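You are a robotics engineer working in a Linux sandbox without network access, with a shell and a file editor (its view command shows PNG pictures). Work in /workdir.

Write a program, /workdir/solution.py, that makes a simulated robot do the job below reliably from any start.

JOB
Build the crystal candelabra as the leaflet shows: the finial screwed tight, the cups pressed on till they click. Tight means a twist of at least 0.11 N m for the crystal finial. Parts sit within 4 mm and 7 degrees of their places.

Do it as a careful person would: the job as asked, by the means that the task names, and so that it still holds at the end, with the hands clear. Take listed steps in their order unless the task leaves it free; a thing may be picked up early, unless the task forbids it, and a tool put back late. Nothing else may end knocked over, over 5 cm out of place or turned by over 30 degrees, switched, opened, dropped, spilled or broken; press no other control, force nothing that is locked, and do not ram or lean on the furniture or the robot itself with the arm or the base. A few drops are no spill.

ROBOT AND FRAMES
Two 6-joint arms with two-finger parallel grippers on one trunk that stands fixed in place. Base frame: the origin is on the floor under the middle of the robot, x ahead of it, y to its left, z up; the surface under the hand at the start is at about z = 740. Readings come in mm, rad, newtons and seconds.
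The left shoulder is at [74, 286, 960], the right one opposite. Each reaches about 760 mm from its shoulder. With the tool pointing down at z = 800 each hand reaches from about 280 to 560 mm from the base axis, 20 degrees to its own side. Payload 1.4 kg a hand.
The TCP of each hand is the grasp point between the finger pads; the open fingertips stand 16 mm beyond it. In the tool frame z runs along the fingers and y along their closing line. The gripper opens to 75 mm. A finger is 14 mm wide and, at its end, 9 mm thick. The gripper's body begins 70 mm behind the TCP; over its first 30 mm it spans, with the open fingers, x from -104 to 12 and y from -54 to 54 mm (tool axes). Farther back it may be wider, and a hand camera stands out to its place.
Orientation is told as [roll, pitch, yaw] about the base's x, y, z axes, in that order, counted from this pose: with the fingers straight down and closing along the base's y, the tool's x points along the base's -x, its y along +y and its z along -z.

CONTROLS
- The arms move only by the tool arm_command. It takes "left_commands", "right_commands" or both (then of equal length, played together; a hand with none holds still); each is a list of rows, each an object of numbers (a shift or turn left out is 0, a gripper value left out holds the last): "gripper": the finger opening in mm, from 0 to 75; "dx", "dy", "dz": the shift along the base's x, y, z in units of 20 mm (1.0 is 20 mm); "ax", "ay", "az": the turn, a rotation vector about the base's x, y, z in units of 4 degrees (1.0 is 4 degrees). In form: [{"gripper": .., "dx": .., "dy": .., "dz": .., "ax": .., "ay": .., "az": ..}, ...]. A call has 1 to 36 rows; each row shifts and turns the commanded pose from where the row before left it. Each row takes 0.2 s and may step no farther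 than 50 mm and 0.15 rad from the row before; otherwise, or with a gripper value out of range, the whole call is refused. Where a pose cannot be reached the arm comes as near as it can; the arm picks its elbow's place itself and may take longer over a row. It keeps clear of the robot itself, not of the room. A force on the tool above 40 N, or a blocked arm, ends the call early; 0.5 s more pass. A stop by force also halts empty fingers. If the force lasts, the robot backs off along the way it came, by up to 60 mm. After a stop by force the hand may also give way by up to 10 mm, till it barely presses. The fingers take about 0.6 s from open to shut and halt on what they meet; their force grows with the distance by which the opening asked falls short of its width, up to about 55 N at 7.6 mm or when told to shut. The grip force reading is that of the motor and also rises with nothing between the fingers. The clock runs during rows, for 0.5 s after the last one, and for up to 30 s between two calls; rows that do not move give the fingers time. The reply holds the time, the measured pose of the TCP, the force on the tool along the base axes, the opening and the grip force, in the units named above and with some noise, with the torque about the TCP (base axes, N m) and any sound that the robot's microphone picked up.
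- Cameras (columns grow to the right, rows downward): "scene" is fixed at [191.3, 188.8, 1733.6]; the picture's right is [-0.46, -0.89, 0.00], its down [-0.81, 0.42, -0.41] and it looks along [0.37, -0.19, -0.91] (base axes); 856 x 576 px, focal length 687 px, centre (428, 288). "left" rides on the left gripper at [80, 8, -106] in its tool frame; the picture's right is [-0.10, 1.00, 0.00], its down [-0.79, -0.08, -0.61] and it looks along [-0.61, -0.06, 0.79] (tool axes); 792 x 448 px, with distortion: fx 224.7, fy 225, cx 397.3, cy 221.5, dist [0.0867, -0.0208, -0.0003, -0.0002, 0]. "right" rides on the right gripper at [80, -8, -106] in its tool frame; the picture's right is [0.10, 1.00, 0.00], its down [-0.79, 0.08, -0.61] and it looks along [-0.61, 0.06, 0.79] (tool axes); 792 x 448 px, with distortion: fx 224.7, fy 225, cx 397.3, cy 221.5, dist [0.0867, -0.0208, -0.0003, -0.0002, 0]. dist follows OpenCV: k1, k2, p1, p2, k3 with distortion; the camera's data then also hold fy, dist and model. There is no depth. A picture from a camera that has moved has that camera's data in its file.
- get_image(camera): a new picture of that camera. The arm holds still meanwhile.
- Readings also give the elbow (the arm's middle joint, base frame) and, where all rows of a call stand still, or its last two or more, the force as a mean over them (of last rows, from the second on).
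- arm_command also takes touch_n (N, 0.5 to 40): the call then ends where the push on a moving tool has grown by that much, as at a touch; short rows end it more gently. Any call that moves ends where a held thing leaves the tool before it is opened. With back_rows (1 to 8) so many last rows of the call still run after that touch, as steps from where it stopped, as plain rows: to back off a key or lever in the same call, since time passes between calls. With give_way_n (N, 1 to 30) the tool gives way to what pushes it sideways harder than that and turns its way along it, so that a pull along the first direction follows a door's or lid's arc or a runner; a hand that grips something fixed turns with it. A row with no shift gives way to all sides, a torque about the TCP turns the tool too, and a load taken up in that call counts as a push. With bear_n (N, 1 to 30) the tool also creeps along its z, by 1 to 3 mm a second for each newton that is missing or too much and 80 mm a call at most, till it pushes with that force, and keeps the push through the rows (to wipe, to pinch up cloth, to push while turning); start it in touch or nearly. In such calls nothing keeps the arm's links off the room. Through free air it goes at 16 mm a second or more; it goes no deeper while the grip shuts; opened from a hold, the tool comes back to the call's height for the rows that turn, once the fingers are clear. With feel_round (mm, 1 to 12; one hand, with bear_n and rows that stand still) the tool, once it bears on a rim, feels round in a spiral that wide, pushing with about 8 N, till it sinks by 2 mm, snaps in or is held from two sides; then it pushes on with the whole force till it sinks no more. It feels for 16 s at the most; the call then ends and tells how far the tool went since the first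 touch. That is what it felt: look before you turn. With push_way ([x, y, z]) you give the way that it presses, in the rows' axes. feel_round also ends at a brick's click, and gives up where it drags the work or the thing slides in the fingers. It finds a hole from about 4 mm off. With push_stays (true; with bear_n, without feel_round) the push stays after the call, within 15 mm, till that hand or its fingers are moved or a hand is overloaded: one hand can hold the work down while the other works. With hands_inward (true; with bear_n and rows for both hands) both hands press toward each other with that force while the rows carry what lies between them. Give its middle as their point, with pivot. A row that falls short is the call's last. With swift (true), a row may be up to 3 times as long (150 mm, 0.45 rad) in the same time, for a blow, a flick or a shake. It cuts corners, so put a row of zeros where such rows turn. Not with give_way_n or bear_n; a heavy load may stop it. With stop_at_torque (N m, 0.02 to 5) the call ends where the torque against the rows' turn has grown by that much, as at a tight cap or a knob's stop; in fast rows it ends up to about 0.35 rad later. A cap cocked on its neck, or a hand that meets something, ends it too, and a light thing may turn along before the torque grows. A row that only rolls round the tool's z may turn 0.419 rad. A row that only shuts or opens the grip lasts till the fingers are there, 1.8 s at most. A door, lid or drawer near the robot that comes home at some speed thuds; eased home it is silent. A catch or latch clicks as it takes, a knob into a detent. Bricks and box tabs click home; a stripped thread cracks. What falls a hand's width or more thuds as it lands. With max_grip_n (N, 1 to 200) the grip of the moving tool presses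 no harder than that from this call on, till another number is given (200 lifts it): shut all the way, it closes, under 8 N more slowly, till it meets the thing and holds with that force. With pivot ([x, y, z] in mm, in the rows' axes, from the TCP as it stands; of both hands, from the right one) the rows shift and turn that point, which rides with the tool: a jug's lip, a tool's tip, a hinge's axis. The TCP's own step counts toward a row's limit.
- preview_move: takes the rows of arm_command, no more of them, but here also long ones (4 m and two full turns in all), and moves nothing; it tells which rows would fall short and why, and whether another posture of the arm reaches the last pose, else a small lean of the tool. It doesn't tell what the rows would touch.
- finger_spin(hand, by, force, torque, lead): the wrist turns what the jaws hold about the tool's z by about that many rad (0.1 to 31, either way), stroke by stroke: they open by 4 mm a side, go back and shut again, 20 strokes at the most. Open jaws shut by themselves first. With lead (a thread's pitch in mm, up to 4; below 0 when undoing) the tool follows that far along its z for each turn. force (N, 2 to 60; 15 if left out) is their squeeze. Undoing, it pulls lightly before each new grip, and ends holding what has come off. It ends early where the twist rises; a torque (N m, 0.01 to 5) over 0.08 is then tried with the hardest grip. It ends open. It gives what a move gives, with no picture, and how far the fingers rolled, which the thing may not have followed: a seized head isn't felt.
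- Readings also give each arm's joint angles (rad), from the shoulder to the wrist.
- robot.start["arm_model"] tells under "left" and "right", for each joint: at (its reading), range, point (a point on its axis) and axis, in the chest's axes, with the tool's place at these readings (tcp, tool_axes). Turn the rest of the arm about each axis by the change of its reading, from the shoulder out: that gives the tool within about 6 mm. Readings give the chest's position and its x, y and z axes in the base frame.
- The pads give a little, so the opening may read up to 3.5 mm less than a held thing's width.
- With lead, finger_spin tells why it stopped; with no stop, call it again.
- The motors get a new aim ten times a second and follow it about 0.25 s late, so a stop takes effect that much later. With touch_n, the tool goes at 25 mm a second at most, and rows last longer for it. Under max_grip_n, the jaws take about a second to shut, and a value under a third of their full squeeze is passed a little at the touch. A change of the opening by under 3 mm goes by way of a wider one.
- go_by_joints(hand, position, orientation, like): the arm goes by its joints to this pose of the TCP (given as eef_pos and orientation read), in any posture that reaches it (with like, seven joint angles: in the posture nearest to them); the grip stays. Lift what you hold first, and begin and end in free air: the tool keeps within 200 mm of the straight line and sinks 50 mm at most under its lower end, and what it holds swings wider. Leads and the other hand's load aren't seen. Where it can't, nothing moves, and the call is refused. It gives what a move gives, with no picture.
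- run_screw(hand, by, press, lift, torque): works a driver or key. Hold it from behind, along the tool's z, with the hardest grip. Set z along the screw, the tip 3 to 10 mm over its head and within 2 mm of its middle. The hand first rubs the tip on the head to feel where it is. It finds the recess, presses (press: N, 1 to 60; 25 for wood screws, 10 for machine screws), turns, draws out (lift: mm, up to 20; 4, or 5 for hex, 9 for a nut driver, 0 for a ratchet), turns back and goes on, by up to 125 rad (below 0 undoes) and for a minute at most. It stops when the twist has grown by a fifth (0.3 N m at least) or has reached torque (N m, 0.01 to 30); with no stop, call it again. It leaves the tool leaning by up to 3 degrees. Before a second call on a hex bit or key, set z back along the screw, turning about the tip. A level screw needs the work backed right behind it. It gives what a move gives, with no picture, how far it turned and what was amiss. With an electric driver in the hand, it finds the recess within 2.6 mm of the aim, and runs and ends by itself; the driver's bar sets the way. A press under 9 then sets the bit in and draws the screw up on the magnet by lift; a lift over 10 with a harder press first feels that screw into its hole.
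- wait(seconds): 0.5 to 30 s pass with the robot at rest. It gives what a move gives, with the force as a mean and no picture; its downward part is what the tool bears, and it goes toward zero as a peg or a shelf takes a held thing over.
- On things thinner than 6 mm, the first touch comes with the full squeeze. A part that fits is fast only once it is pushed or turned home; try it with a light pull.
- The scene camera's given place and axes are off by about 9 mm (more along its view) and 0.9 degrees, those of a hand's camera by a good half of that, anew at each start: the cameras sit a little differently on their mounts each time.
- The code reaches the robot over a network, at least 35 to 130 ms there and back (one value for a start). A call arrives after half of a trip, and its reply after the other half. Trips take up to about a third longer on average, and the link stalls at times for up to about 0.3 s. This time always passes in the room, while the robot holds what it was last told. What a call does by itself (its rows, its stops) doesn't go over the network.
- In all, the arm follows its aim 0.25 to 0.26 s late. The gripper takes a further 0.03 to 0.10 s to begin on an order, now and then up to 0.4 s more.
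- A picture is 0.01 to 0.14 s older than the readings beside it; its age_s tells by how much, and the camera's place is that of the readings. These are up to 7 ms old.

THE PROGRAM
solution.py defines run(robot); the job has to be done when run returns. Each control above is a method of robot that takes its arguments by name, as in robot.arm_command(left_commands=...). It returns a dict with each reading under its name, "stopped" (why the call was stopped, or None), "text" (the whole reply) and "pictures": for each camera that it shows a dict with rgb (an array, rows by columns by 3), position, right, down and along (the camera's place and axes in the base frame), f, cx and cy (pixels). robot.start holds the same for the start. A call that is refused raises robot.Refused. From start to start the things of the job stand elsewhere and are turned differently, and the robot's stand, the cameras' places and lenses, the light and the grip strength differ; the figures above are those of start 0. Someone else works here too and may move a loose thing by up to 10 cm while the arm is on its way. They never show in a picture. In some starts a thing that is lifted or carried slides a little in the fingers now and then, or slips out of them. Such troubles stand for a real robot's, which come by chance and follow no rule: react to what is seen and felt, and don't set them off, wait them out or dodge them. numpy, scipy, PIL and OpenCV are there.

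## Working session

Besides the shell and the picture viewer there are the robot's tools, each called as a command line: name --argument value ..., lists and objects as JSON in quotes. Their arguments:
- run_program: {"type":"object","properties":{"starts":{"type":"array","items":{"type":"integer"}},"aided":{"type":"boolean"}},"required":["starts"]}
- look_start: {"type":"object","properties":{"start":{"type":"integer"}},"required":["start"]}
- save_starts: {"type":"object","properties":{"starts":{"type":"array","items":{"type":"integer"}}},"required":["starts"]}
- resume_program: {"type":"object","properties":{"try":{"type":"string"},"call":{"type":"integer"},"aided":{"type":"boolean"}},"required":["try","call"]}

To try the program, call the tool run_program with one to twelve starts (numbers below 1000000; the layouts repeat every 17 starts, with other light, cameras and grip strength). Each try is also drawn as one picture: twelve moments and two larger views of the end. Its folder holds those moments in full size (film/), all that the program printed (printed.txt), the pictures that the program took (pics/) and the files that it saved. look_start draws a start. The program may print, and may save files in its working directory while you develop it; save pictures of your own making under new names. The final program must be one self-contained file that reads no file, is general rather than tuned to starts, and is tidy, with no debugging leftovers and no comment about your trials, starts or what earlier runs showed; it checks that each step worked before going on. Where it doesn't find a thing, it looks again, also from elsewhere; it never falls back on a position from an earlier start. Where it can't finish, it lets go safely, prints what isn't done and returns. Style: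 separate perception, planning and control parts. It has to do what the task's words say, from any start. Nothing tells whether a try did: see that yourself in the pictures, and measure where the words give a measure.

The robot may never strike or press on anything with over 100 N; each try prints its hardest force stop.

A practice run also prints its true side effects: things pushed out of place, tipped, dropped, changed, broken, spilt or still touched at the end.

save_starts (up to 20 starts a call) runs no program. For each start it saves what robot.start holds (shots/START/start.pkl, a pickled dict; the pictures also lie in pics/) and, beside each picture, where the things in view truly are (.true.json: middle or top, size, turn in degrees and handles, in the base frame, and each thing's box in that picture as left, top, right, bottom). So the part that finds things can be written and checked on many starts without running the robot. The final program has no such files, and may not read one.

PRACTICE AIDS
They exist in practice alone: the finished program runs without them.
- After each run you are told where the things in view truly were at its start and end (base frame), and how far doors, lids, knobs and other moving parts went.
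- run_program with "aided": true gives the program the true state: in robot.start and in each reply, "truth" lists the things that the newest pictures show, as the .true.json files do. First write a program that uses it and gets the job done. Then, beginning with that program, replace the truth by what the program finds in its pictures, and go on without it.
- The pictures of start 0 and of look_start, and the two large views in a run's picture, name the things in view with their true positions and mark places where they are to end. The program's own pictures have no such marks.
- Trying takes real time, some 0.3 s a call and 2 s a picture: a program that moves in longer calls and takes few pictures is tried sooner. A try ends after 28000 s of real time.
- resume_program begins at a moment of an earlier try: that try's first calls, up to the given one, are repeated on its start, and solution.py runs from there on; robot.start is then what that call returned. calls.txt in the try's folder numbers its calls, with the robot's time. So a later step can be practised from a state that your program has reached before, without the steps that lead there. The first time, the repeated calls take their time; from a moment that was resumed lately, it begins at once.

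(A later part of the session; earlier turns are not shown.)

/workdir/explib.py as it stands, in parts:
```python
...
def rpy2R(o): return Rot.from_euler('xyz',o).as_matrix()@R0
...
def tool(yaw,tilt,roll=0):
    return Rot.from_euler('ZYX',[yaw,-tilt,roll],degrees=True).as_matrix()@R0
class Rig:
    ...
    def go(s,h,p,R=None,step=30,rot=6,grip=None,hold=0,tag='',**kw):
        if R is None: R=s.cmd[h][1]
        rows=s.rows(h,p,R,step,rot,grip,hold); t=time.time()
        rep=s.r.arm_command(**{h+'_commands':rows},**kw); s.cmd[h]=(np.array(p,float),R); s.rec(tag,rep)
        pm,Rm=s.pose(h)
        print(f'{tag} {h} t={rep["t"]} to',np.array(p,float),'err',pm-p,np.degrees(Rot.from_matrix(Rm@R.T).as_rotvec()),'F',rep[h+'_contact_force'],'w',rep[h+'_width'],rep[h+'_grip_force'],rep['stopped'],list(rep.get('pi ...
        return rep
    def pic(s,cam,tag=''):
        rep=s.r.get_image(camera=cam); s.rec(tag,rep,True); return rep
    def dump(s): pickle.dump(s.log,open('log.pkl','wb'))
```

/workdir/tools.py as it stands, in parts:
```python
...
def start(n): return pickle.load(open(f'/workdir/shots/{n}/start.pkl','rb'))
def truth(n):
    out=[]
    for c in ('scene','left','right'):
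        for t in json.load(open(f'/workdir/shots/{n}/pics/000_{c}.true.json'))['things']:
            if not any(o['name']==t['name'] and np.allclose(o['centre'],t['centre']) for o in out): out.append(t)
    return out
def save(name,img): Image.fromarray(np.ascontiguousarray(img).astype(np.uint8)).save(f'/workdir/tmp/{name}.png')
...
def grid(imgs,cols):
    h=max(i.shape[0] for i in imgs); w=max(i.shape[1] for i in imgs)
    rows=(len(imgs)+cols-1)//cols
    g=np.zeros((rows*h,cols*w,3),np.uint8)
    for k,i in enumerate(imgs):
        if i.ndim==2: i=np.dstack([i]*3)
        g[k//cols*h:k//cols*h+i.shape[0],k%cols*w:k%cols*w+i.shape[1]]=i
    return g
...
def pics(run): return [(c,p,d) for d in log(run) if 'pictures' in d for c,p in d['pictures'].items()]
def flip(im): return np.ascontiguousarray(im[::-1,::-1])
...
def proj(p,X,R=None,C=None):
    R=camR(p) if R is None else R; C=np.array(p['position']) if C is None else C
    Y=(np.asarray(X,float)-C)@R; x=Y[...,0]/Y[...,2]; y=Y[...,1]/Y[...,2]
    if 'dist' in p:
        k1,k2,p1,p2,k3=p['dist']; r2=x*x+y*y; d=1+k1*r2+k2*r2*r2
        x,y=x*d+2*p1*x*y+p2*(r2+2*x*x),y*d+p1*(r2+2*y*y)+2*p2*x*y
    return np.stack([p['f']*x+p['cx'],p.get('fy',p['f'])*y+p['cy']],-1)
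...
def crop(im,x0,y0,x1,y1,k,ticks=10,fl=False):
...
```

View /workdir/tmp/a.png

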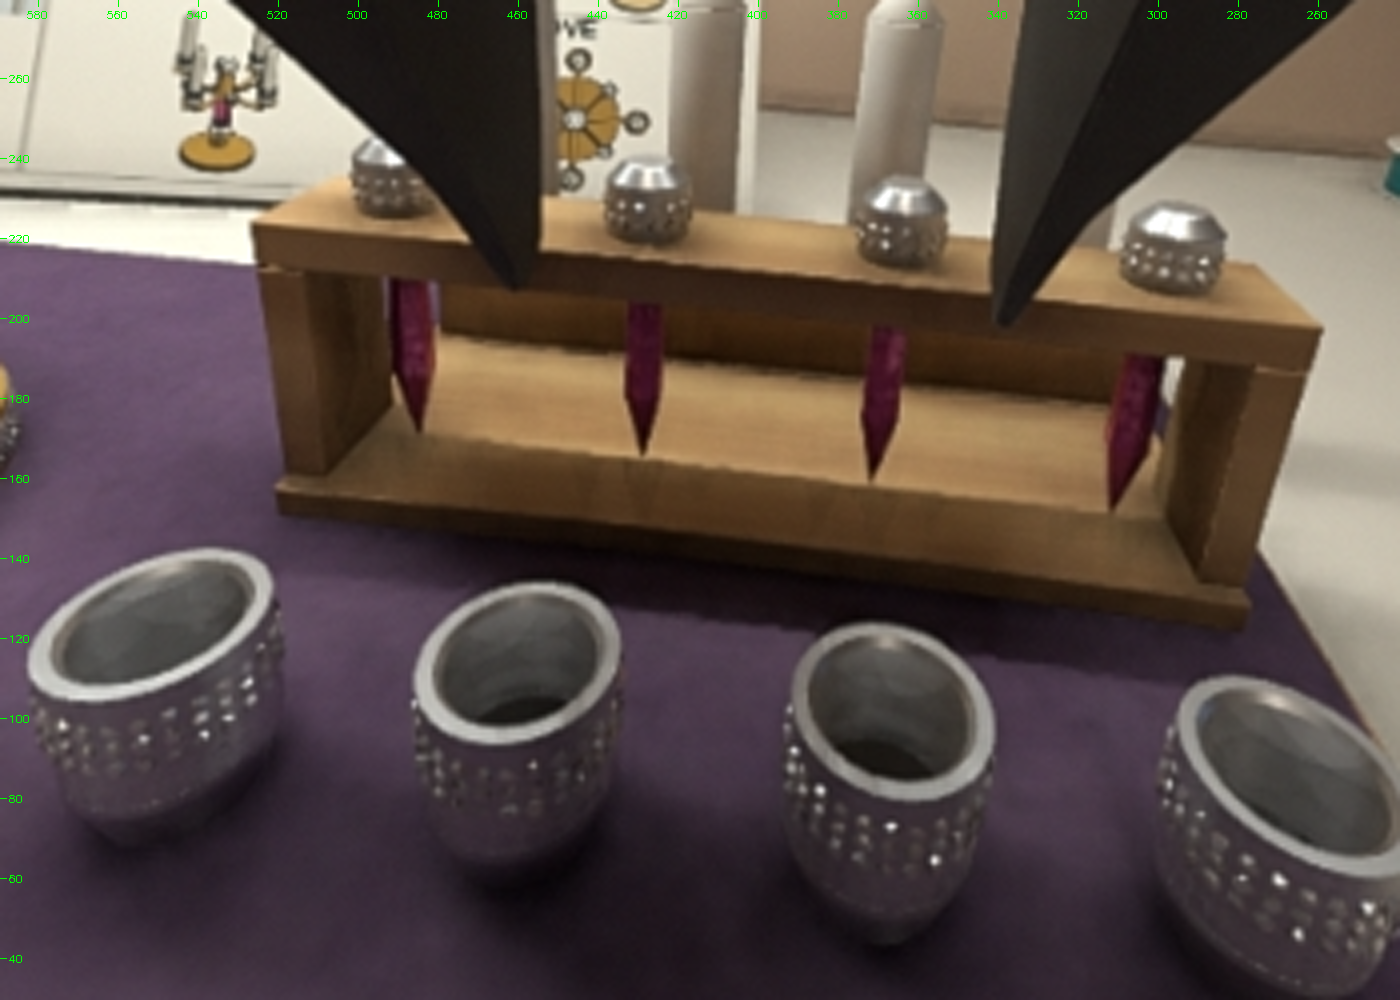

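View /workdir/tmp/b.png

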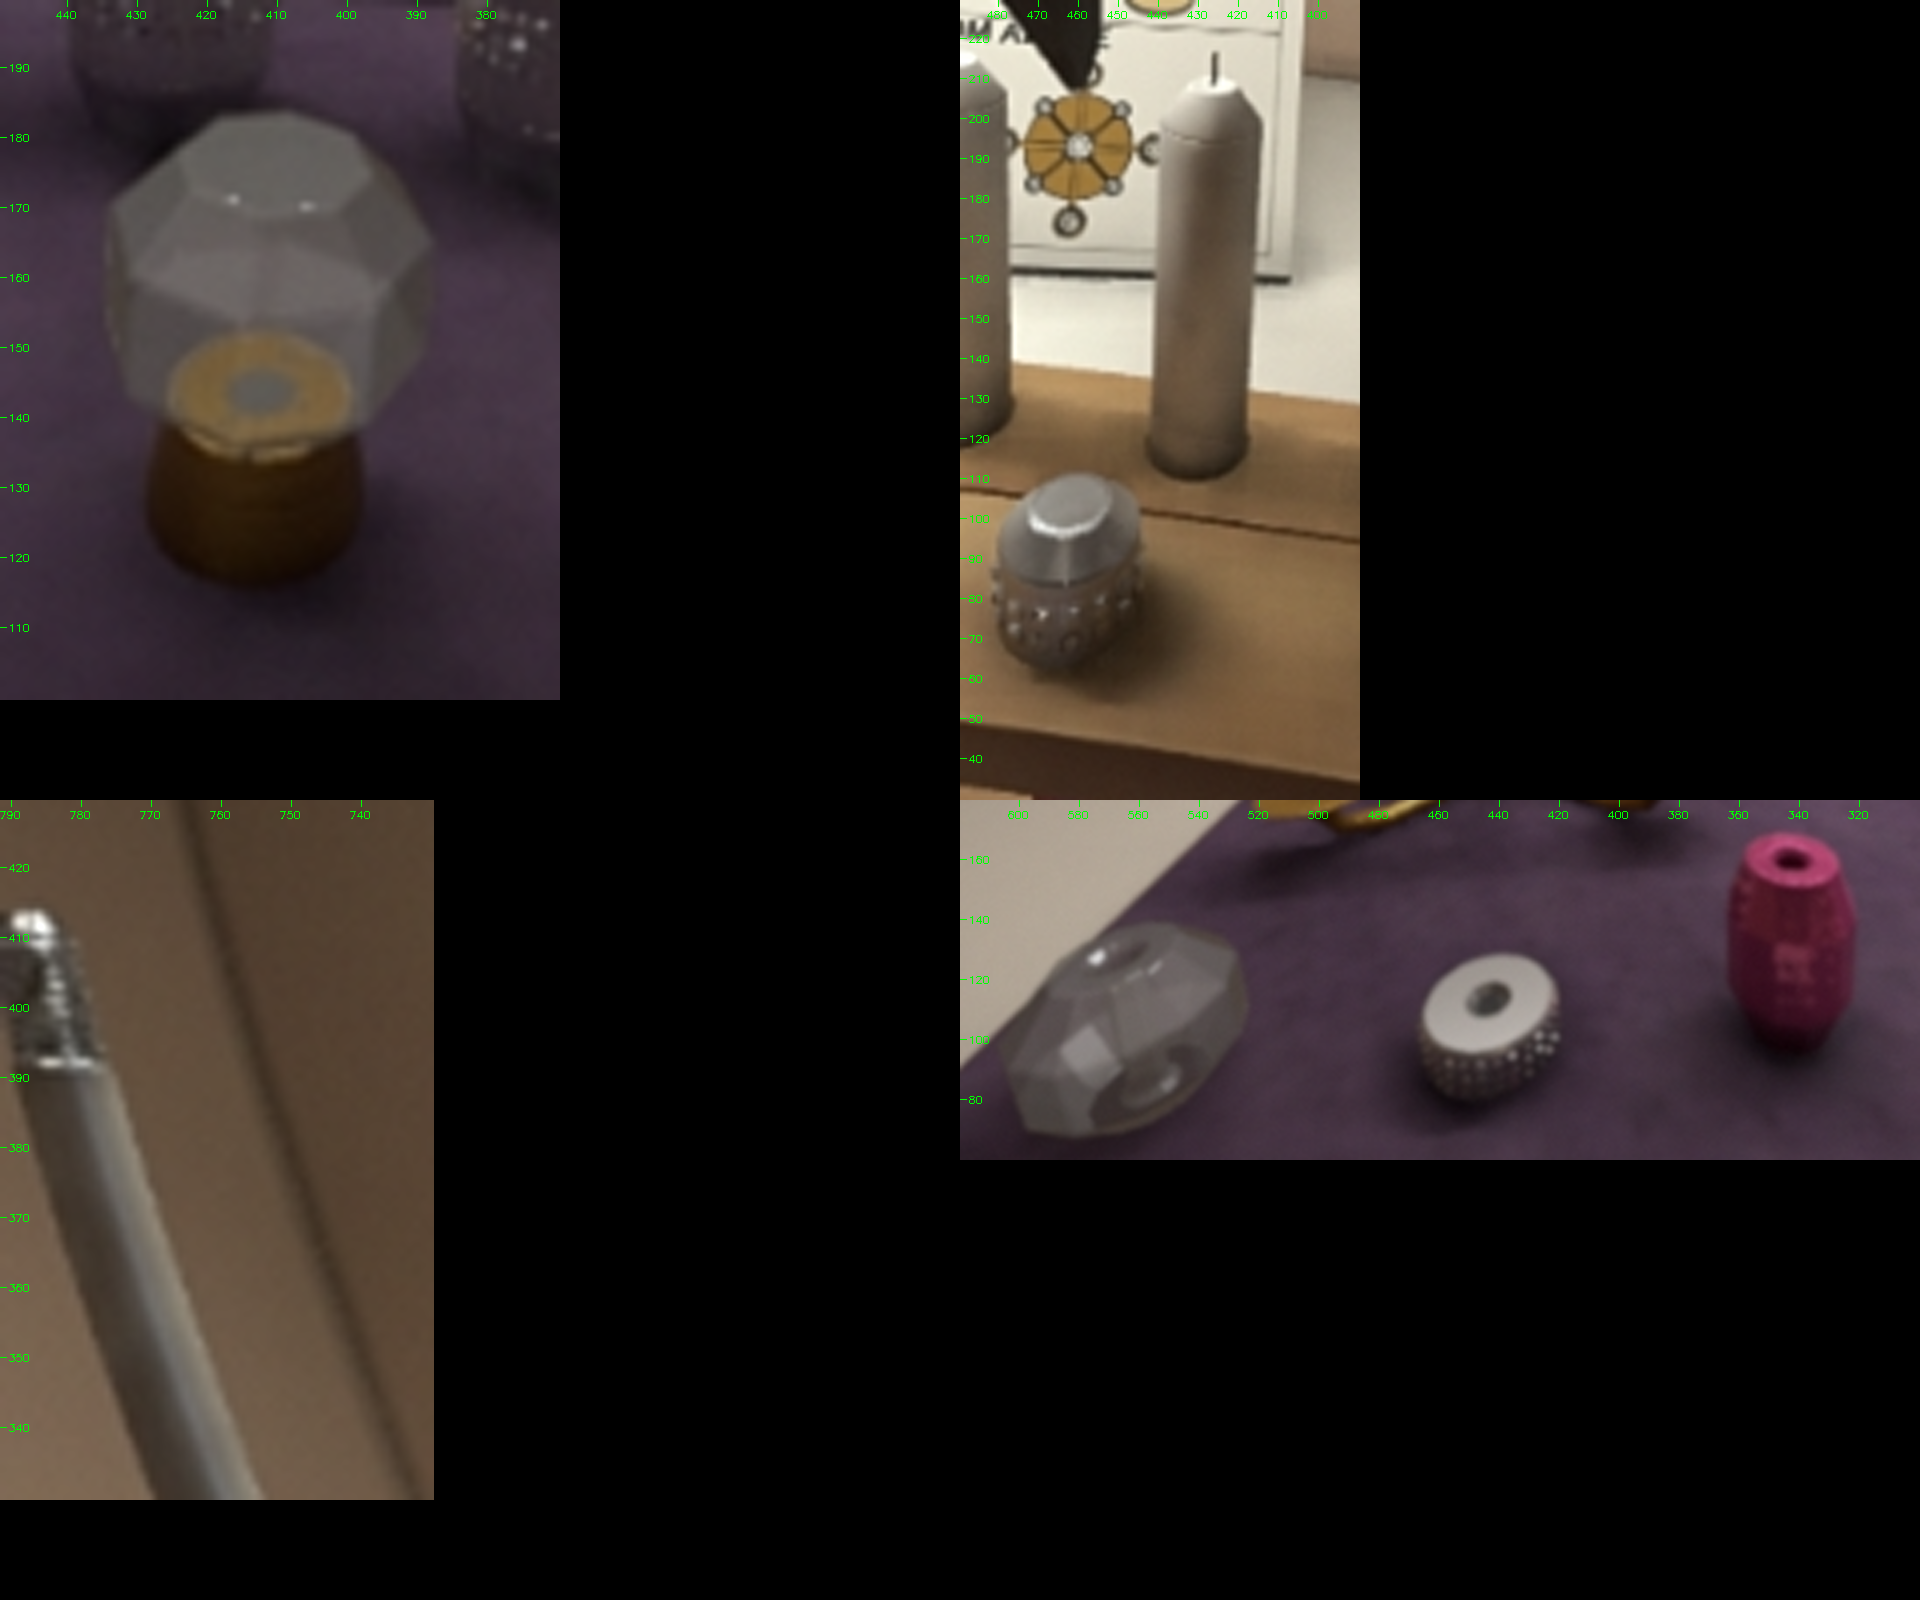

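```bash
cd /workdir; python3 -c "
from tools import *
for n in range(17):
    s=start(n); o=[]
    for c in ('left','right'):
        im=s['pictures'][c]['rgb']; g=im.mean(2).astype(np.float32)
        a=np.hypot(cv2.Sobel(g,5,1,0),cv2.Sobel(g,5,0,1)); gb=cv2.GaussianBlur(g,(0,0),1.5); b=np.hypot(cv2.Sobel(gb,5,1,0),cv2.Sobel(gb,5,0,1))
        k=b>np.percentile(b,98); res=g-cv2.medianBlur(g,3); f=(b<np.percentile(b,40))
        o+= [c,round(float(np.median(a[k]/b[k])),2),'noise',round(float(res[f].std()),2),np.percentile(im.reshape(-1,3),90,axis=0)]
    print(n,*o)
save('a',grid([cv2.resize(flip(start(n)['pictures'][c]['rgb']),None,fx=.5,fy=.5,interpolation=cv2.INTER_AREA) for n in range(1,11) for c in ('left','right')],4))
"
```

```text
0 left 1.63 noise 0.76 [204. 193. 169.] right 1.68 noise 1.01 [253. 234. 206.]
1 left 1.49 noise 0.7 [179. 170. 156.] right 1.52 noise 0.67 [186. 173. 156.]
2 left 1.41 noise 0.64 [182. 167. 157.] right 1.42 noise 0.66 [199. 189. 180.]
3 left 1.47 noise 0.65 [160. 144. 120.] right 1.62 noise 0.69 [155. 144. 125.]
4 left 1.56 noise 0.7 [166. 156. 131.] right 1.54 noise 0.79 [201. 187. 162.]
5 left 1.66 noise 0.95 [209. 193. 175.] right 1.48 noise 0.68 [192. 172. 152.]
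6 left 1.5 noise 0.78 [222. 205. 184.] right 1.41 noise 0.64 [181. 169. 155.]
7 left 1.49 noise 0.68 [213. 192. 173.] right 1.75 noise 0.9 [186. 173. 163.]
8 left 1.52 noise 0.76 [196. 194. 176.] right 1.61 noise 0.89 [201. 193. 173.]
9 left 1.44 noise 0.66 [193. 175. 155.] right 1.51 noise 0.78 [214. 195. 174.]
10 left 1.58 noise 0.8 [190. 174. 155.] right 1.58 noise 0.85 [211. 194. 169.]
11 left 1.59 noise 0.79 [240. 217. 196.] right 1.57 noise 0.83 [202. 178. 157.]
12 left 1.55 noise 0.81 [209. 198. 184.] right 1.57 noise 0.71 [188. 176. 163.]
13 left 1.49 noise 0.76 [216. 189. 158.] right 1.67 noise 0.89 [206. 182. 153.]
14 left 1.41 noise 0.64 [170. 156. 140.] right 1.56 noise 0.8 [212. 202. 182.]
15 left 1.64 noise 0.78 [202. 180. 158.] right 1.51 noise 0.7 [211. 191. 165.]
16 left 1.54 noise 0.73 [195. 177. 171.] right 1.72 noise 0.87 [190. 172. 157.]
```

View /workdir/tmp/a.png

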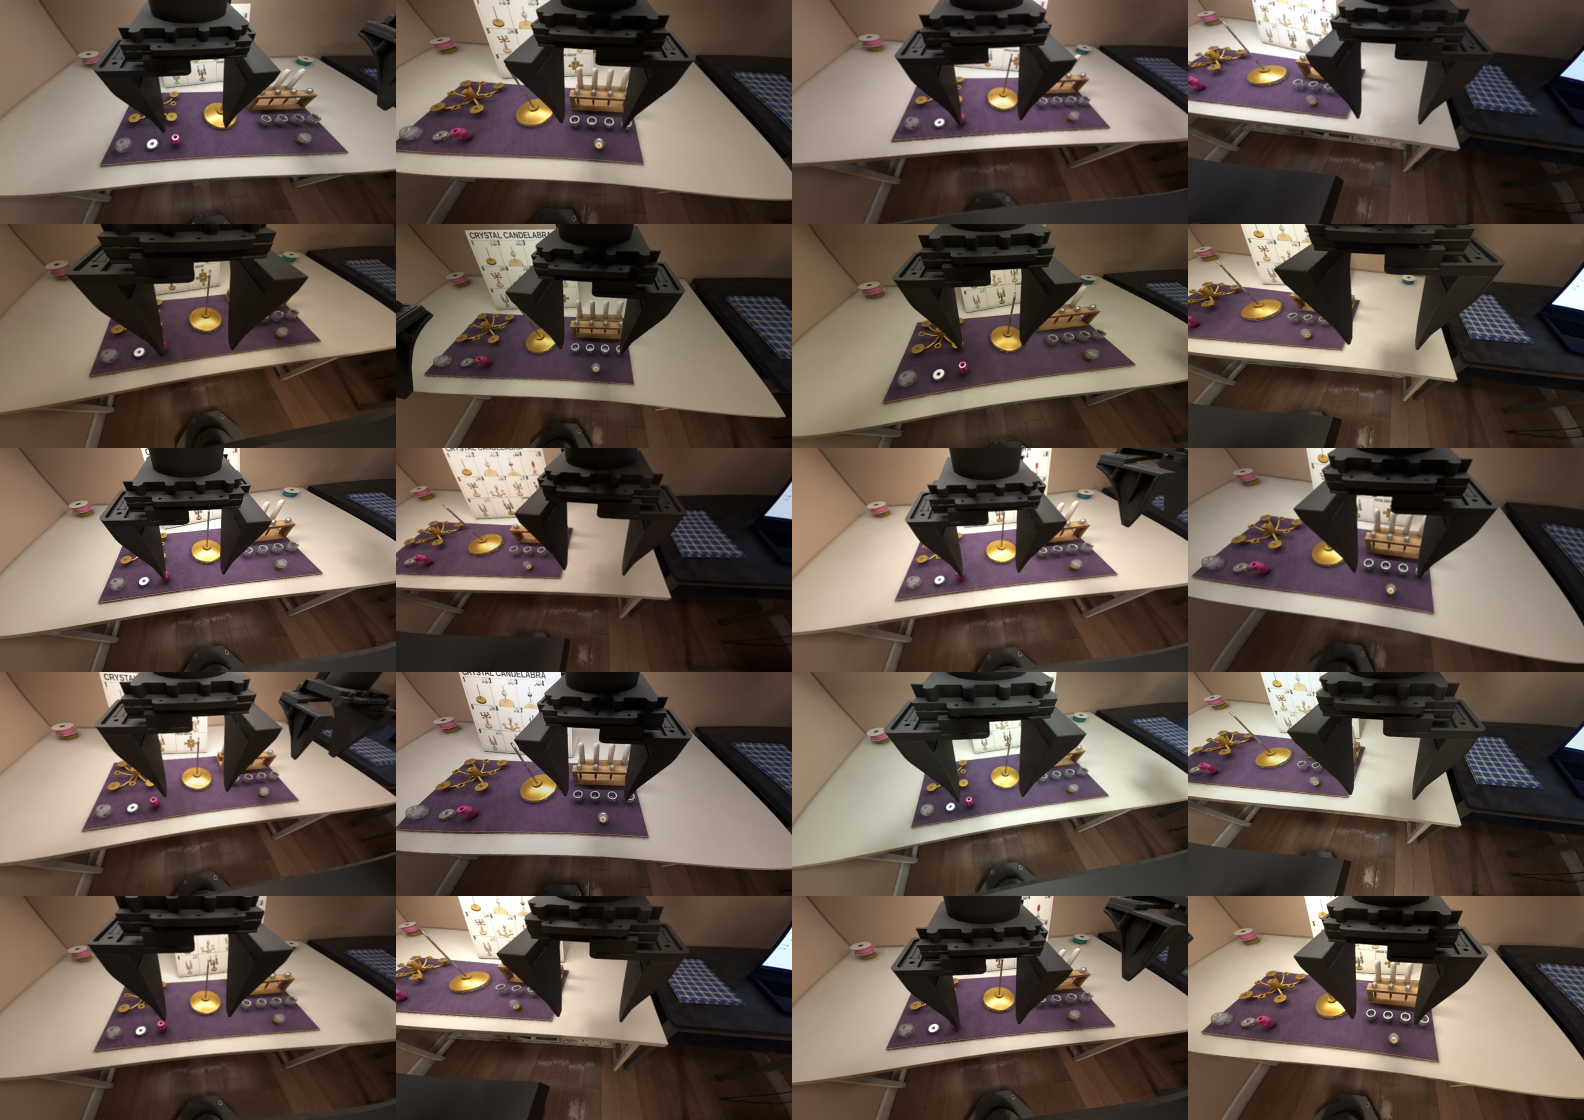

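```bash
cd /workdir; python3 -c "
from tools import *; from kin import *
for n in range(17):
    s=start(n); o=[]
    for c in ('left','right'):
        p=s['pictures'][c]; R=rpy2R(s[c+'_orientation'])
        o+=[(p['position']-s[c+'_eef_pos'])@R, p['along']@R, np.round(p['right']@R,2), proj(p,s[c+'_eef_pos']).round()]
    print(n,*o, p['f'],p['cx'],p['dist'][:2])
"
```

```text
0 [  79.41    7.76 -105.73] [-0.61 -0.06  0.79] [-0.1  1.  -0. ] [397. 218.] [  80.5    -7.87 -106.54] [-0.61  0.06  0.79] [ 0.1  1.  -0. ] [397. 219.] 224.7 397.3 [ 0.09 -0.02]
1 [  80.07    7.98 -105.82] [-0.61 -0.06  0.79] [-0.1  1.  -0. ] [397. 220.] [  78.69   -7.77 -106.4 ] [-0.61  0.06  0.79] [0.1 1.  0. ] [398. 217.] 224.7 397.3 [ 0.09 -0.02]
2 [  79.1     7.49 -105.75] [-0.61 -0.06  0.79] [-0.1  1.  -0. ] [397. 218.] [  80.2    -7.11 -106.57] [-0.61  0.06  0.79] [ 0.1   0.99 -0.  ] [396. 219.] 224.7 397.3 [ 0.09 -0.02]
3 [  79.33    8.21 -105.48] [-0.61 -0.06  0.79] [-0.1  1.  -0. ] [396. 219.] [  80.17   -8.55 -106.98] [-0.61  0.06  0.79] [ 0.1  1.  -0. ] [398. 219.] 224.7 397.3 [ 0.09 -0.02]
4 [  79.51    7.65 -105.8 ] [-0.61 -0.06  0.79] [-0.1  1.  -0. ] [397. 219.] [  79.28   -6.82 -106.53] [-0.61  0.06  0.79] [ 0.1  1.  -0. ] [396. 218.] 224.7 397.3 [ 0.09 -0.02]
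5 [  79.8     8.05 -105.72] [-0.61 -0.06  0.79] [-0.1  1.  -0. ] [397. 219.] [  78.47   -8.28 -106.5 ] [-0.61  0.06  0.79] [0.1 1.  0. ] [398. 217.] 224.7 397.3 [ 0.09 -0.02]
6 [  79.39    7.48 -105.66] [-0.61 -0.06  0.79] [-0.1  1.   0. ] [398. 219.] [  78.57   -7.53 -106.48] [-0.61  0.06  0.79] [ 0.1  1.  -0. ] [397. 217.] 224.7 397.3 [ 0.09 -0.02]
7 [  79.41    7.98 -105.7 ] [-0.61 -0.06  0.79] [-0.1  1.  -0. ] [397. 219.] [  80.5    -8.37 -106.84] [-0.61  0.06  0.79] [ 0.1  1.  -0. ] [398. 219.] 224.7 397.3 [ 0.09 -0.02]
8 [  79.78    7.74 -105.66] [-0.61 -0.06  0.79] [-0.1  1.   0. ] [398. 219.] [  78.87   -8.25 -106.65] [-0.61  0.06  0.79] [0.1 1.  0. ] [398. 217.] 224.7 397.3 [ 0.09 -0.02]
9 [  79.4     7.99 -105.56] [-0.61 -0.06  0.79] [-0.1  1.  -0. ] [397. 219.] [  80.39   -7.1  -106.66] [-0.61  0.06  0.79] [ 0.1  1.  -0. ] [396. 219.] 224.7 397.3 [ 0.09 -0.02]
10 [  80.4     7.65 -105.22] [-0.61 -0.06  0.79] [-0.1  1.  -0. ] [398. 221.] [  78.98   -7.07 -106.47] [-0.61  0.06  0.79] [ 0.1  1.  -0. ] [396. 217.] 224.7 397.3 [ 0.09 -0.02]
11 [  79.11    7.49 -105.42] [-0.61 -0.06  0.79] [-0.09  1.   -0.  ] [397. 218.] [  80.78   -7.06 -105.99] [-0.61  0.06  0.79] [0.1 1.  0. ] [396. 220.] 224.7 397.3 [ 0.09 -0.02]
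12 [  79.41    7.39 -105.51] [-0.61 -0.06  0.79] [-0.1  1.  -0. ] [398. 219.] [  76.99   -6.68 -103.24] [-0.61  0.06  0.79] [ 0.1  1.  -0. ] [396. 218.] 224.7 397.3 [ 0.09 -0.02]
13 [  79.41    8.1  -105.7 ] [-0.61 -0.06  0.79] [-0.1  1.   0. ] [397. 219.] [  78.99   -8.64 -106.62] [-0.61  0.06  0.79] [0.1 1.  0. ] [399. 217.] 224.7 397.3 [ 0.09 -0.02]
14 [  79.71    7.82 -106.08] [-0.61 -0.06  0.79] [-0.1  1.   0. ] [397. 219.] [  78.87   -8.57 -106.63] [-0.61  0.06  0.79] [0.1 1.  0. ] [399. 218.] 224.7 397.3 [ 0.09 -0.02]
15 [  77.92    8.09 -102.79] [-0.61 -0.06  0.79] [-0.1  1.   0. ] [397. 219.] [  78.81   -8.38 -106.55] [-0.61  0.06  0.79] [0.1 1.  0. ] [399. 217.] 224.7 397.3 [ 0.09 -0.02]
16 [  79.3     8.35 -105.51] [-0.61 -0.06  0.79] [-0.1  1.  -0. ] [396. 219.] [  80.16   -8.73 -106.59] [-0.61  0.06  0.79] [0.1 1.  0. ] [399. 219.] 224.7 397.3 [ 0.09 -0.02]
```

save_starts --starts '[17,20,21,34,37,38,1000,1001,1002,1003,1004,1005,1006,1007,1008,1009,1010,1011,1012,1013]'

```text
shots/17: start.pkl, pics/000_scene.true.json, pics/000_right.true.json, pics/000_left.true.json
shots/20: start.pkl, pics/000_scene.true.json, pics/000_right.true.json, pics/000_left.true.json
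shots/21: start.pkl, pics/000_scene.true.json, pics/000_right.true.json, pics/000_left.true.json
shots/34: start.pkl, pics/000_scene.true.json, pics/000_right.true.json, pics/000_left.true.json
shots/37: start.pkl, pics/000_scene.true.json, pics/000_right.true.json, pics/000_left.true.json
shots/38: start.pkl, pics/000_scene.true.json, pics/000_right.true.json, pics/000_left.true.json
shots/1000: start.pkl, pics/000_scene.true.json, pics/000_right.true.json, pics/000_left.true.json
shots/1001: start.pkl, pics/000_scene.true.json, pics/000_right.true.json, pics/000_left.true.json
shots/1002: start.pkl, pics/000_scene.true.json, pics/000_right.true.json, pics/000_left.true.json
shots/1003: start.pkl, pics/000_scene.true.json, pics/000_right.true.json, pics/000_left.true.json
shots/1004: start.pkl, pics/000_scene.true.json, pics/000_right.true.json, pics/000_left.true.json
shots/1005: start.pkl, pics/000_scene.true.json, pics/000_right.true.json, pics/000_left.true.json
shots/1006: start.pkl, pics/000_scene.true.json, pics/000_right.true.json, pics/000_left.true.json
shots/1007: start.pkl, pics/000_scene.true.json, pics/000_right.true.json, pics/000_left.true.json
shots/1008: start.pkl, pics/000_scene.true.json, pics/000_right.true.json, pics/000_left.true.json
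shots/1009: start.pkl, pics/000_scene.true.json, pics/000_right.true.json, pics/000_left.true.json
shots/1010: start.pkl, pics/000_scene.true.json, pics/000_right.true.json, pics/000_left.true.json
shots/1011: start.pkl, pics/000_scene.true.json, pics/000_right.true.json, pics/000_left.true.json
shots/1012: start.pkl, pics/000_scene.true.json, pics/000_right.true.json, pics/000_left.true.json
shots/1013: start.pkl, pics/000_scene.true.json, pics/000_right.true.json, pics/000_left.true.json
```

```bash
cd /workdir; python3 -c "
from tools import *; from kin import *
N=[0,17,34,3,20,37,4,21,38]+list(range(1000,1014))
for n in N:
    s=start(n); T=truth(n); g=lambda nm:[(t['centre'][:2],t['yaw']) for t in T if nm in t['name']]
    print(n,n%17,g('foot'),g('crown'),s['pictures']['scene']['position'],s['pictures']['left']['f'],s['pictures']['right']['f'])
N=[11,12,13,14,15,16,17,20,21,34,37,38,1000,1001,1002,1003,1004,1005]
save('a',grid([cv2.resize(flip(start(n)['pictures'][c]['rgb'])[:330,130:662],None,fx=.5,fy=.5,interpolation=cv2.INTER_AREA) for n in N for c in ('left','right')],6))
"
```

```text
0 0 [([495.0, -5.0], -90.0)] [([540.0, 230.0], -45.0)] [ 191.3  188.8 1733.6] 224.7 224.7
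17 0 [([495.0, -5.0], -90.0)] [([540.0, 230.0], -45.0)] [ 146.4  288.6 2131.2] 224.7 224.7
34 0 [([495.0, -5.0], -90.0)] [([540.0, 230.0], -45.0)] [ 254.7  201.7 1751.2] 224.7 224.7
3 3 [([495.0, -5.0], -90.0)] [([540.0, 230.0], -45.0)] [  68.6 -896.1 2211.2] 224.7 224.7
20 3 [([495.0, -5.0], -90.0)] [([540.0, 230.0], -45.0)] [ 271.7  -32.8 1849.9] 224.7 224.7
37 3 [([495.0, -5.0], -90.0)] [([540.0, 230.0], -45.0)] [ 269.3  -12.3 1849.1] 224.7 224.7
4 4 [([494.0, -3.0], -89.0)] [([535.0, 233.0], -44.0)] [ 249.5   46.6 1847.9] 224.7 224.7
21 4 [([494.0, -3.0], -89.0)] [([535.0, 233.0], -44.0)] [ 199.    59.9 1836.4] 224.7 224.7
38 4 [([494.0, -3.0], -89.0)] [([535.0, 233.0], -44.0)] [ 108.3   46.4 2170.7] 224.7 224.7
1000 14 [([495.0, -5.0], -90.0)] [([540.0, 230.0], -45.0)] [ 293.  -620.  1658.9] 224.7 224.7
1001 15 [([495.0, -5.0], -90.0)] [([540.0, 230.0], -45.0)] [ 291.3  162.4 1820.1] 224.7 224.7
1002 16 [([487.0, -19.0], -91.0)] [([535.0, 215.0], -46.0)] [ 291.5  111.3 1838. ] 224.7 224.7
1003 0 [([495.0, -5.0], -90.0)] [([540.0, 230.0], -45.0)] [ 313.8  175.1 1770.6] 224.7 224.7
1004 1 [([495.0, -5.0], -90.0)] [([540.0, 230.0], -45.0)] [ 433.8 -740.9 1379.2] 224.7 224.7
1005 2 [([490.0, -17.0], -89.0)] [([533.0, 218.0], -44.0)] [ -19.4  -96.7 2125.8] 224.7 224.7
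1006 3 [([495.0, -5.0], -90.0)] [([540.0, 230.0], -45.0)] [  31.6   21.4 1486.4] 224.7 224.7
1007 4 [([494.0, -3.0], -89.0)] [([535.0, 233.0], -44.0)] [ 117.3   17.2 2180. ] 224.7 224.7
1008 5 [([495.0, -5.0], -90.0)] [([540.0, 230.0], -45.0)] [ 284.3   80.2 1777.6] 224.7 224.7
1009 6 [([495.0, -5.0], -90.0)] [([540.0, 230.0], -45.0)] [ 239.9  120.4 1769.1] 224.7 224.7
1010 7 [([495.0, -5.0], -90.0)] [([540.0, 230.0], -45.0)] [ 283.5   69.5 1783.4] 224.7 224.7
1011 8 [([495.0, -5.0], -90.0)] [([540.0, 230.0], -45.0)] [ 104.7  294.7 2064.4] 224.7 224.7
1012 9 [([491.0, -18.0], -90.0)] [([535.0, 217.0], -45.0)] [  63.1  129.7 2142.8] 224.7 224.7
1013 10 [([490.0, -21.0], -91.0)] [([540.0, 213.0], -46.0)] [ 246.1  136.7 1824.5] 224.7 224.7
```

View /workdir/tmp/a.png

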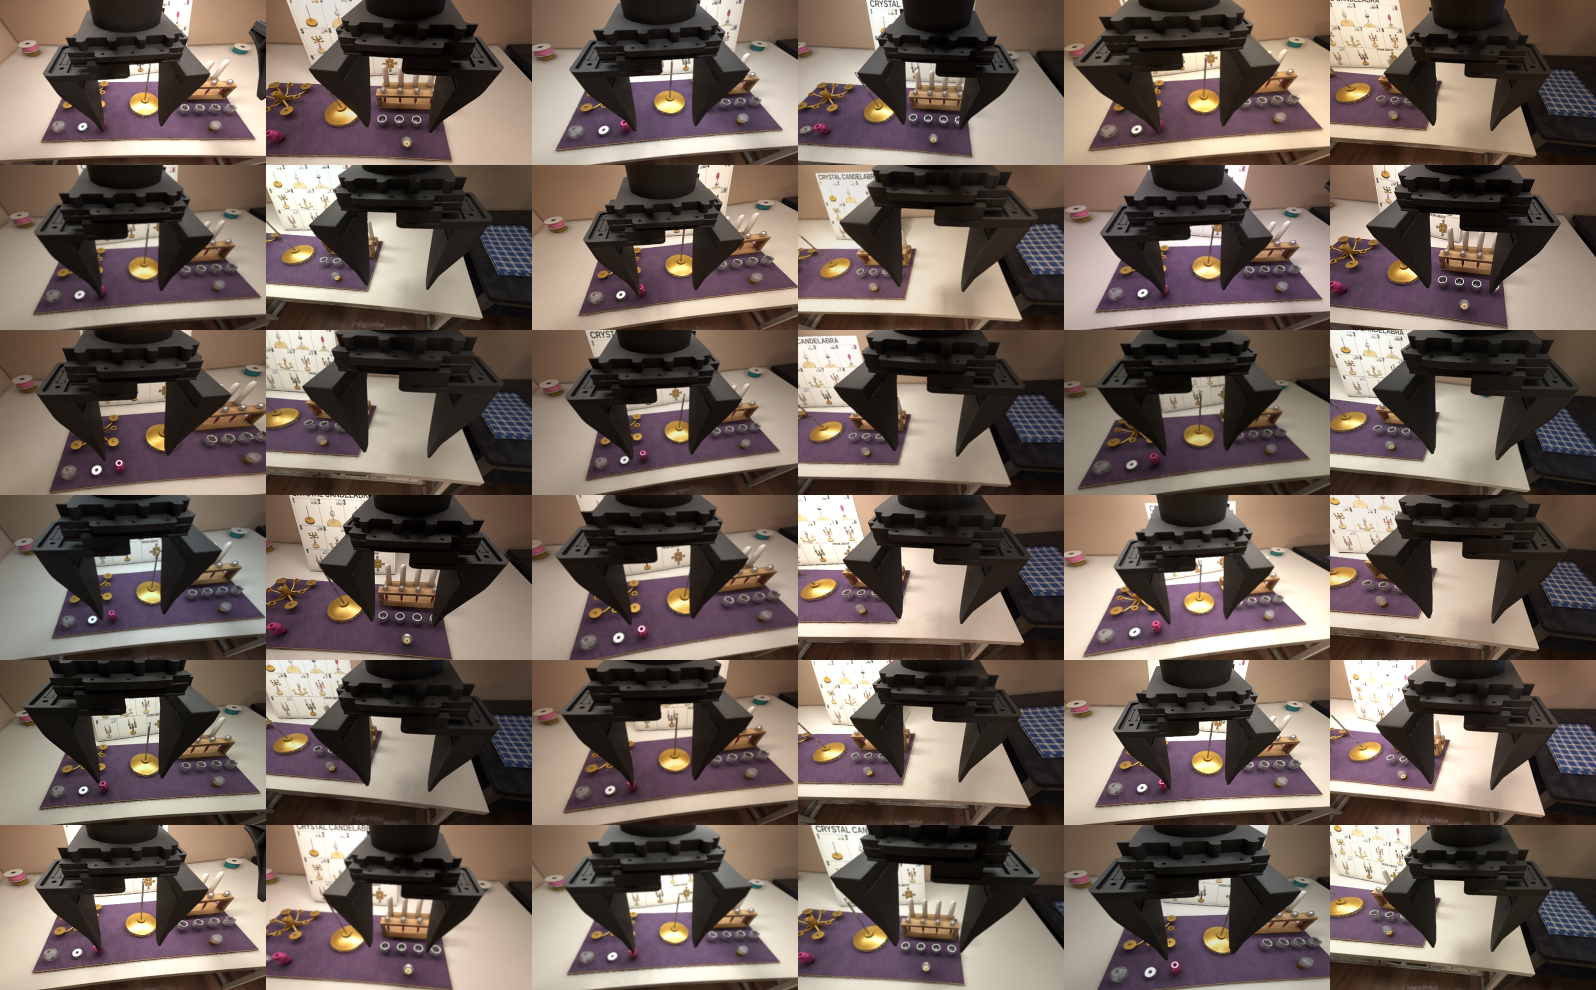

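```bash
cd /workdir; cat > exp2.py <<'EOF'
def run(robot):
    g=Rig(robot)
    def V(h,p,yaw,tilt,roll=0,**k):
        g.go(h,p,tool(yaw,tilt,roll),hold=1,**k); g.pic(h)
    try:
        g.pic('left'); g.pic('right')
        g.go('left',(330,300,960),tool(0,0)); g.go('right',(330,-330,960),tool(0,0))
        g.go('left',(420,500,900)); g.go('right',(420,-470,900)); g.pic('scene')
        for h,y in (('left',500),('right',-470)):
            g.go(h,(440,y,800),tool(0,0),hold=2)
            for w in (75,50,25,0):
                g.go(h,g.cmd[h][0],grip=w,hold=3); g.pic(h,'grip')
            g.go(h,(420,y,900),grip=75)
        V('left',(350,300,900),0,10)
        V('left',(390,295,815),0,40); V('left',(390,220,810),-10,45); V('left',(390,150,825),-20,45)
        V('left',(470,230,830),0,55); V('left',(530,230,830),0,45); V('left',(540,230,825),-10,20);V('left',(540,230,840),40,10);V('left',(540,230,840),-50,20)
        V('left',(430,80,830),-40,50); V('left',(460,40,850),-36,50);V('left',(460,40,940),-36,50); V('left',(495,-5,970),-36,40)
        V('left',(495,-5,1000),-36,35)
        g.go('left',(400,150,960),tool(-20,30))
        V('right',(380,-230,900),0,10); V('right',(383,-230,815),10,45); V('right',(455,-230,815),0,45); V('right',(455,-180,830),20,30)
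        V('right',(490,-230,860),0,50); V('right',(560,-230,880),0,50); V('right',(600,-230,910),0,50); V('right',(560,-230,910),40,30);V('right',(560,-260,910),-30,30)
        V('right',(450,-80,940),36,45); V('right',(495,-5,970),36,40)
        g.go('right',(400,-100,960),tool(36,40))
        g.go('left',(400,60,960),tool(-36,40)); g.pic('left'); g.pic('right')
        g.go('right',(400,-60,960),tool(0,20),grip=20,hold=2); g.pic('left'); g.pic('scene')
    finally:
        g.dump()
EOF
cat explib.py exp2.py > solution.py
```

```text
(no output)
```

run_program --starts '[0]' --aided true

```text
start 0: the program ran to its end; ended at 91 s after 85 calls; force stops 0; side effects: none; picture: runs/005_start0/film.png
truly, at the start (base frame, mm): candelabra foot middle [495.0, -5.0, 838.0], turned -90.0 degrees; crystal ball bead middle [390.0, 295.0, 765.0], turned -90.0 degrees; rhinestone spacer middle [390.0, 220.0, 754.0], turned -90.0 degrees; pink barrel bead middle [390.0, 150.0, 770.0], turned -90.0 degrees; candelabra crown middle [540.0, 230.0, 770.0], turned -45.0 degrees; pink crystal drop middle [535.0, -150.0, 797.0], turned -90.0 degrees; white taper candle middle [610.0, -150.0, 811.0], turned -90.0 degrees; pink crystal drop middle [535.0, -205.0, 797.0], turned -90.0 degrees; white taper candle middle [610.0, -205.0, 811.0], turned -90.0 degrees; pink crystal drop middle [535.0, -260.0, 797.0], turned -90.0 degrees; white taper candle middle [610.0, -260.0, 811.0], turned -90.0 degrees; pink crystal drop middle [535.0, -315.0, 797.0], turned -90.0 degrees; white taper candle middle [610.0, -315.0, 811.0], turned -90.0 degrees; crystal finial middle [383.0, -230.0, 767.0], turned 180.0 degrees; candle cup middle [455.0, -150.0,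 764.0], turned 180.0 degrees; candle cup middle [455.0, -205.0, 764.0], turned 180.0 degrees
truly, at the end (base frame, mm): candelabra foot middle [495.0, -5.0, 838.0], turned -90.0 degrees; crystal ball bead middle [390.0, 295.0, 765.0], turned -90.0 degrees; rhinestone spacer middle [390.0, 220.0, 754.0], turned -90.0 degrees; pink barrel bead middle [389.0, 140.0, 770.0], turned -73.0 degrees; candelabra crown middle [540.0, 230.0, 770.0], turned -45.0 degrees; pink crystal drop middle [535.0, -150.0, 797.0], turned -90.0 degrees; white taper candle middle [610.0, -150.0, 811.0], turned -90.0 degrees; pink crystal drop middle [535.0, -205.0, 797.0], turned -90.0 degrees; white taper candle middle [610.0, -205.0, 811.0], turned -90.0 degrees; pink crystal drop middle [535.0, -260.0, 797.0], turned -90.0 degrees; white taper candle middle [610.0, -260.0, 811.0], turned -90.0 degrees; pink crystal drop middle [535.0, -315.0, 797.0], turned -90.0 degrees; white taper candle middle [610.0, -315.0, 811.0], turned -90.0 degrees; crystal finial middle [383.0, -230.0, 767.0], turned 180.0 degrees; candle cup middle [455.0, -150.0, 764.0], turned 180.0 degrees; candle cup middle [455.0, -205.0, 764.0], turned 180.0 degrees
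0.4, -1.1] w 74.7 0.0 None [] 1.6
 left t=49.1 to [540. 230. 840.] err [-0.4  0.1 -3.2] [0.02 0.16 0.17] F [0.8, 0.3, -0.3] w 74.7 0.1 None [] 2.2
 left t=51.5 to [430.  80. 830.] err [ 0.4  1.  -1.6] [0.3  0.25 0.27] F [3.3, -0.4, -1.7] w 74.7 0.1 None [] 1.3
 left t=52.9 to [460.  40. 850.] err [-0.9 -0.1 -0.1] [ 0.08 -0.08 -0.19] F [-1.3, 1.7, 0.5] w 74.7 0.1 None [] 0.8
 left t=54.5 to [460.  40. 940.] err [-1.2  1.4 -5.3] [ 0.45  0.43 -0.08] F [0.1, 1.2, -1.2] w 74.7 0.0 None [] 1.0
 left t=56.1 to [495.  -5. 970.] err [0.3 1.6 0.8] [-0.16 -0.23 -0.21] F [-3.1, 2.1, -0.5] w 74.7 0.1 None [] 0.8
 left t=57.3 to [ 495.   -5. 1000.] err [-0.7  1.1  3.6] [-0.35 -0.25  0.09] F [-2.5, 1.8, -0.4] w 74.7 0.1 None [] 0.7
 left t=59.6 to [400. 150. 960.] err [ 0.5 -2.4 -2. ] [-0.03  0.35 -0.2 ] F [-1.3, 0.6, 0.0] w 74.7 0.0 None [] 1.3
 right t=62.2 to [ 380. -230.  900.] err [ 1.   1.  -1.4] [0.17 0.37 0.03] F [1.3, 0.2, 0.9] w 74.9 0.0 None [] 1.9
 right t=64.6 to [ 383. -230.  815.] err [ 2.5 -0.2  1.1] [-0.08 -0.22 -0.44] F [-0.6, 0.2, 0.9] w 74.9 0.1 None [] 1.4
 right t=66.2 to [ 455. -230.  815.] err [0.1 1.  1.1] [-0.2  -0.26  0.31] F [-1.3, -1.2, 0.3] w 74.9 0.1 None [] 0.9
 right t=68.2 to [ 455. -180.  830.] err [ 0.6 -0.4  0.3] [ 0.24 -0.37 -0.46] F [-1.4, 0.0, -0.5] w 74.9 0.1 None [] 1.2
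 right t=70.2 to [ 490. -230.  860.] err [ 0.2  1.3 -1.3] [0.18 0.61 0.73] F [1.2, 0.5, -1.2] w 74.9 0.0 None [] 1.2
 right t=71.8 to [ 560. -230.  880.] err [-0.2  0.2  3. ] [ 0.11 -0.36 -0.15] F [-1.5, 0.0, -0.5] w 74.9 0.1 None [] 1.0
 right t=73.2 to [ 600. -230.  910.] err [-1.1  1.2  4. ] [ 0.07 -0.48 -0.2 ] F [-1.7, 0.3, -0.3] w 74.9 0.1 None [] 0.7
 right t=75.8 to [ 560. -230.  910.] err [-0.4  1.   1.1] [ 0.01 -0.24 -0.15] F [-2.4, 0.2, -0.9] w 74.9 0.1 None [] 1.2
 right t=79.2 to [ 560. -260.  910.] err [ 0.1 -0.5  1.7] [ 0.05 -0.52  0.15] F [-2.2, -0.9, -0.5] w 74.9 0.0 None [] 1.7
 right t=82.6 to [450. -80. 940.] err [ 1.8 -0.3 -0.6] [-0.05  0.21 -0.51] F [0.7, 1.2, 0.3] w 74.9 0.0 None [] 1.9
 right t=84.4 to [495.  -5. 970.] err [ 1.3 -0.3  2.2] [ 0.27 -0.22  0.34] F [-3.9, -2.7, -1.9] w 74.9 0.0 None [] 1.0
 right t=86.2 to [ 400. -100.  960.] err [1.9 1.7 1.3] [-0.03  0.2   0.06] F [2.2, 1.9, 0.0] w 74.9 0.0 None [] 0.8
 left t=87.6 to [400.  60. 960.] err [0.4 2.1 2.5] [0.07 0.1  0.71] F [0.5, -0.5, 1.2] w 74.7 0.1 None [] 0.7
 right t=90.4 to [400. -60. 960.] err [-0.4  0.   1.5] [ 0.27 -0.28  0.27] F [-1.1, -2.2, -1.3] w 20.2 0.1 None [] 1.4
```

```bash
cd /workdir; python3 -c "
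from tools import *
P=pics(5)
for i,(c,p,d) in enumerate(P): print(i,c,d['cmd'].get(c,[0])[0],[t['centre'] for t in d['truth'] if 'barrel' in t['name']],end='; ')
save('a',grid([crop(P[i][1]['rgb'],180,150,620,448,2,20,True) for i in (3,5,6,7)],2))
save('b',grid([flip(P[i][1]['rgb']) for i in (13,15,16,22,24,35,37,38)],2))
"
```

```text
0 left [270.   44.4 971.8] [[390.0, 150.0, 770.0]]; 1 right [ 324.2 -224.5 1014.3] [[390.0, 150.0, 770.0]]; 2 scene 0 [[390.0, 150.0, 770.0]]; 3 left [440. 500. 800.] [[390.0, 150.0, 770.0]]; 4 left [440. 500. 800.] [[390.0, 150.0, 770.0]]; 5 left [440. 500. 800.] [[390.0, 150.0, 770.0]]; 6 left [440. 500. 800.] [[390.0, 150.0, 770.0]]; 7 right [ 440. -470.  800.] [[390.0, 150.0, 770.0]]; 8 right [ 440. -470.  800.] [[390.0, 150.0, 770.0]]; 9 right [ 440. -470.  800.] [[390.0, 150.0, 770.0]]; 10 right [ 440. -470.  800.] [[390.0, 150.0, 770.0]]; 11 left [350. 300. 900.] [[390.0, 150.0, 770.0]]; 12 left [390. 295. 815.] [[390.0, 150.0, 770.0]]; 13 left [390. 220. 810.] [[390.0, 150.0, 770.0]]; 14 left [390. 150. 825.] [[389.0, 140.0, 770.0]]; 15 left [470. 230. 830.] [[389.0, 140.0, 770.0]]; 16 left [530. 230. 830.] [[389.0, 140.0, 770.0]]; 17 left [540. 230. 825.] [[389.0, 140.0, 770.0]]; 18 left [540. 230. 840.] [[389.0, 140.0, 770.0]]; 19 left [540. 230. 840.] [[389.0, 140.0, 770.0]]; 20 left [430.  80. 830.] [[389.0, 140.0, 770.0]]; 21 left [460.  40. 850.] [[389.0, 140.0, 770.0]]; 22 left [460.  40. 940.] [[389.0, 140.0, 770.0]]; 23 left [495.  -5. 970.] [[389.0, 140.0, 770.0]]; 24 left [ 495.   -5. 1000.] [[389.0, 140.0, 770.0]]; 25 right [ 380. -230.  900.] [[389.0, 140.0, 770.0]]; 26 right [ 383. -230.  815.] [[389.0, 140.0, 770.0]]; 27 right [ 455. -230.  815.] [[389.0, 140.0, 770.0]]; 28 right [ 455. -180.  830.] [[389.0, 140.0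, 770.0]]; 29 right [ 490. -230.  860.] [[389.0, 140.0, 770.0]]; 30 right [ 560. -230.  880.] [[389.0, 140.0, 770.0]]; 31 right [ 600. -230.  910.] [[389.0, 140.0, 770.0]]; 32 right [ 560. -230.  910.] [[389.0, 140.0, 770.0]]; 33 right [ 560. -260.  910.] [[389.0, 140.0, 770.0]]; 34 right [450. -80. 940.] [[389.0, 140.0, 770.0]]; 35 right [495.  -5. 970.] [[389.0, 140.0, 770.0]]; 36 left [400.  60. 960.] [[389.0, 140.0, 770.0]]; 37 right [ 400. -100.  960.] [[389.0, 140.0, 770.0]]; 38 left [400.  60. 960.] [[389.0, 140.0, 770.0]]; 39 scene 0 [[389.0, 140.0, 770.0]]; 
```

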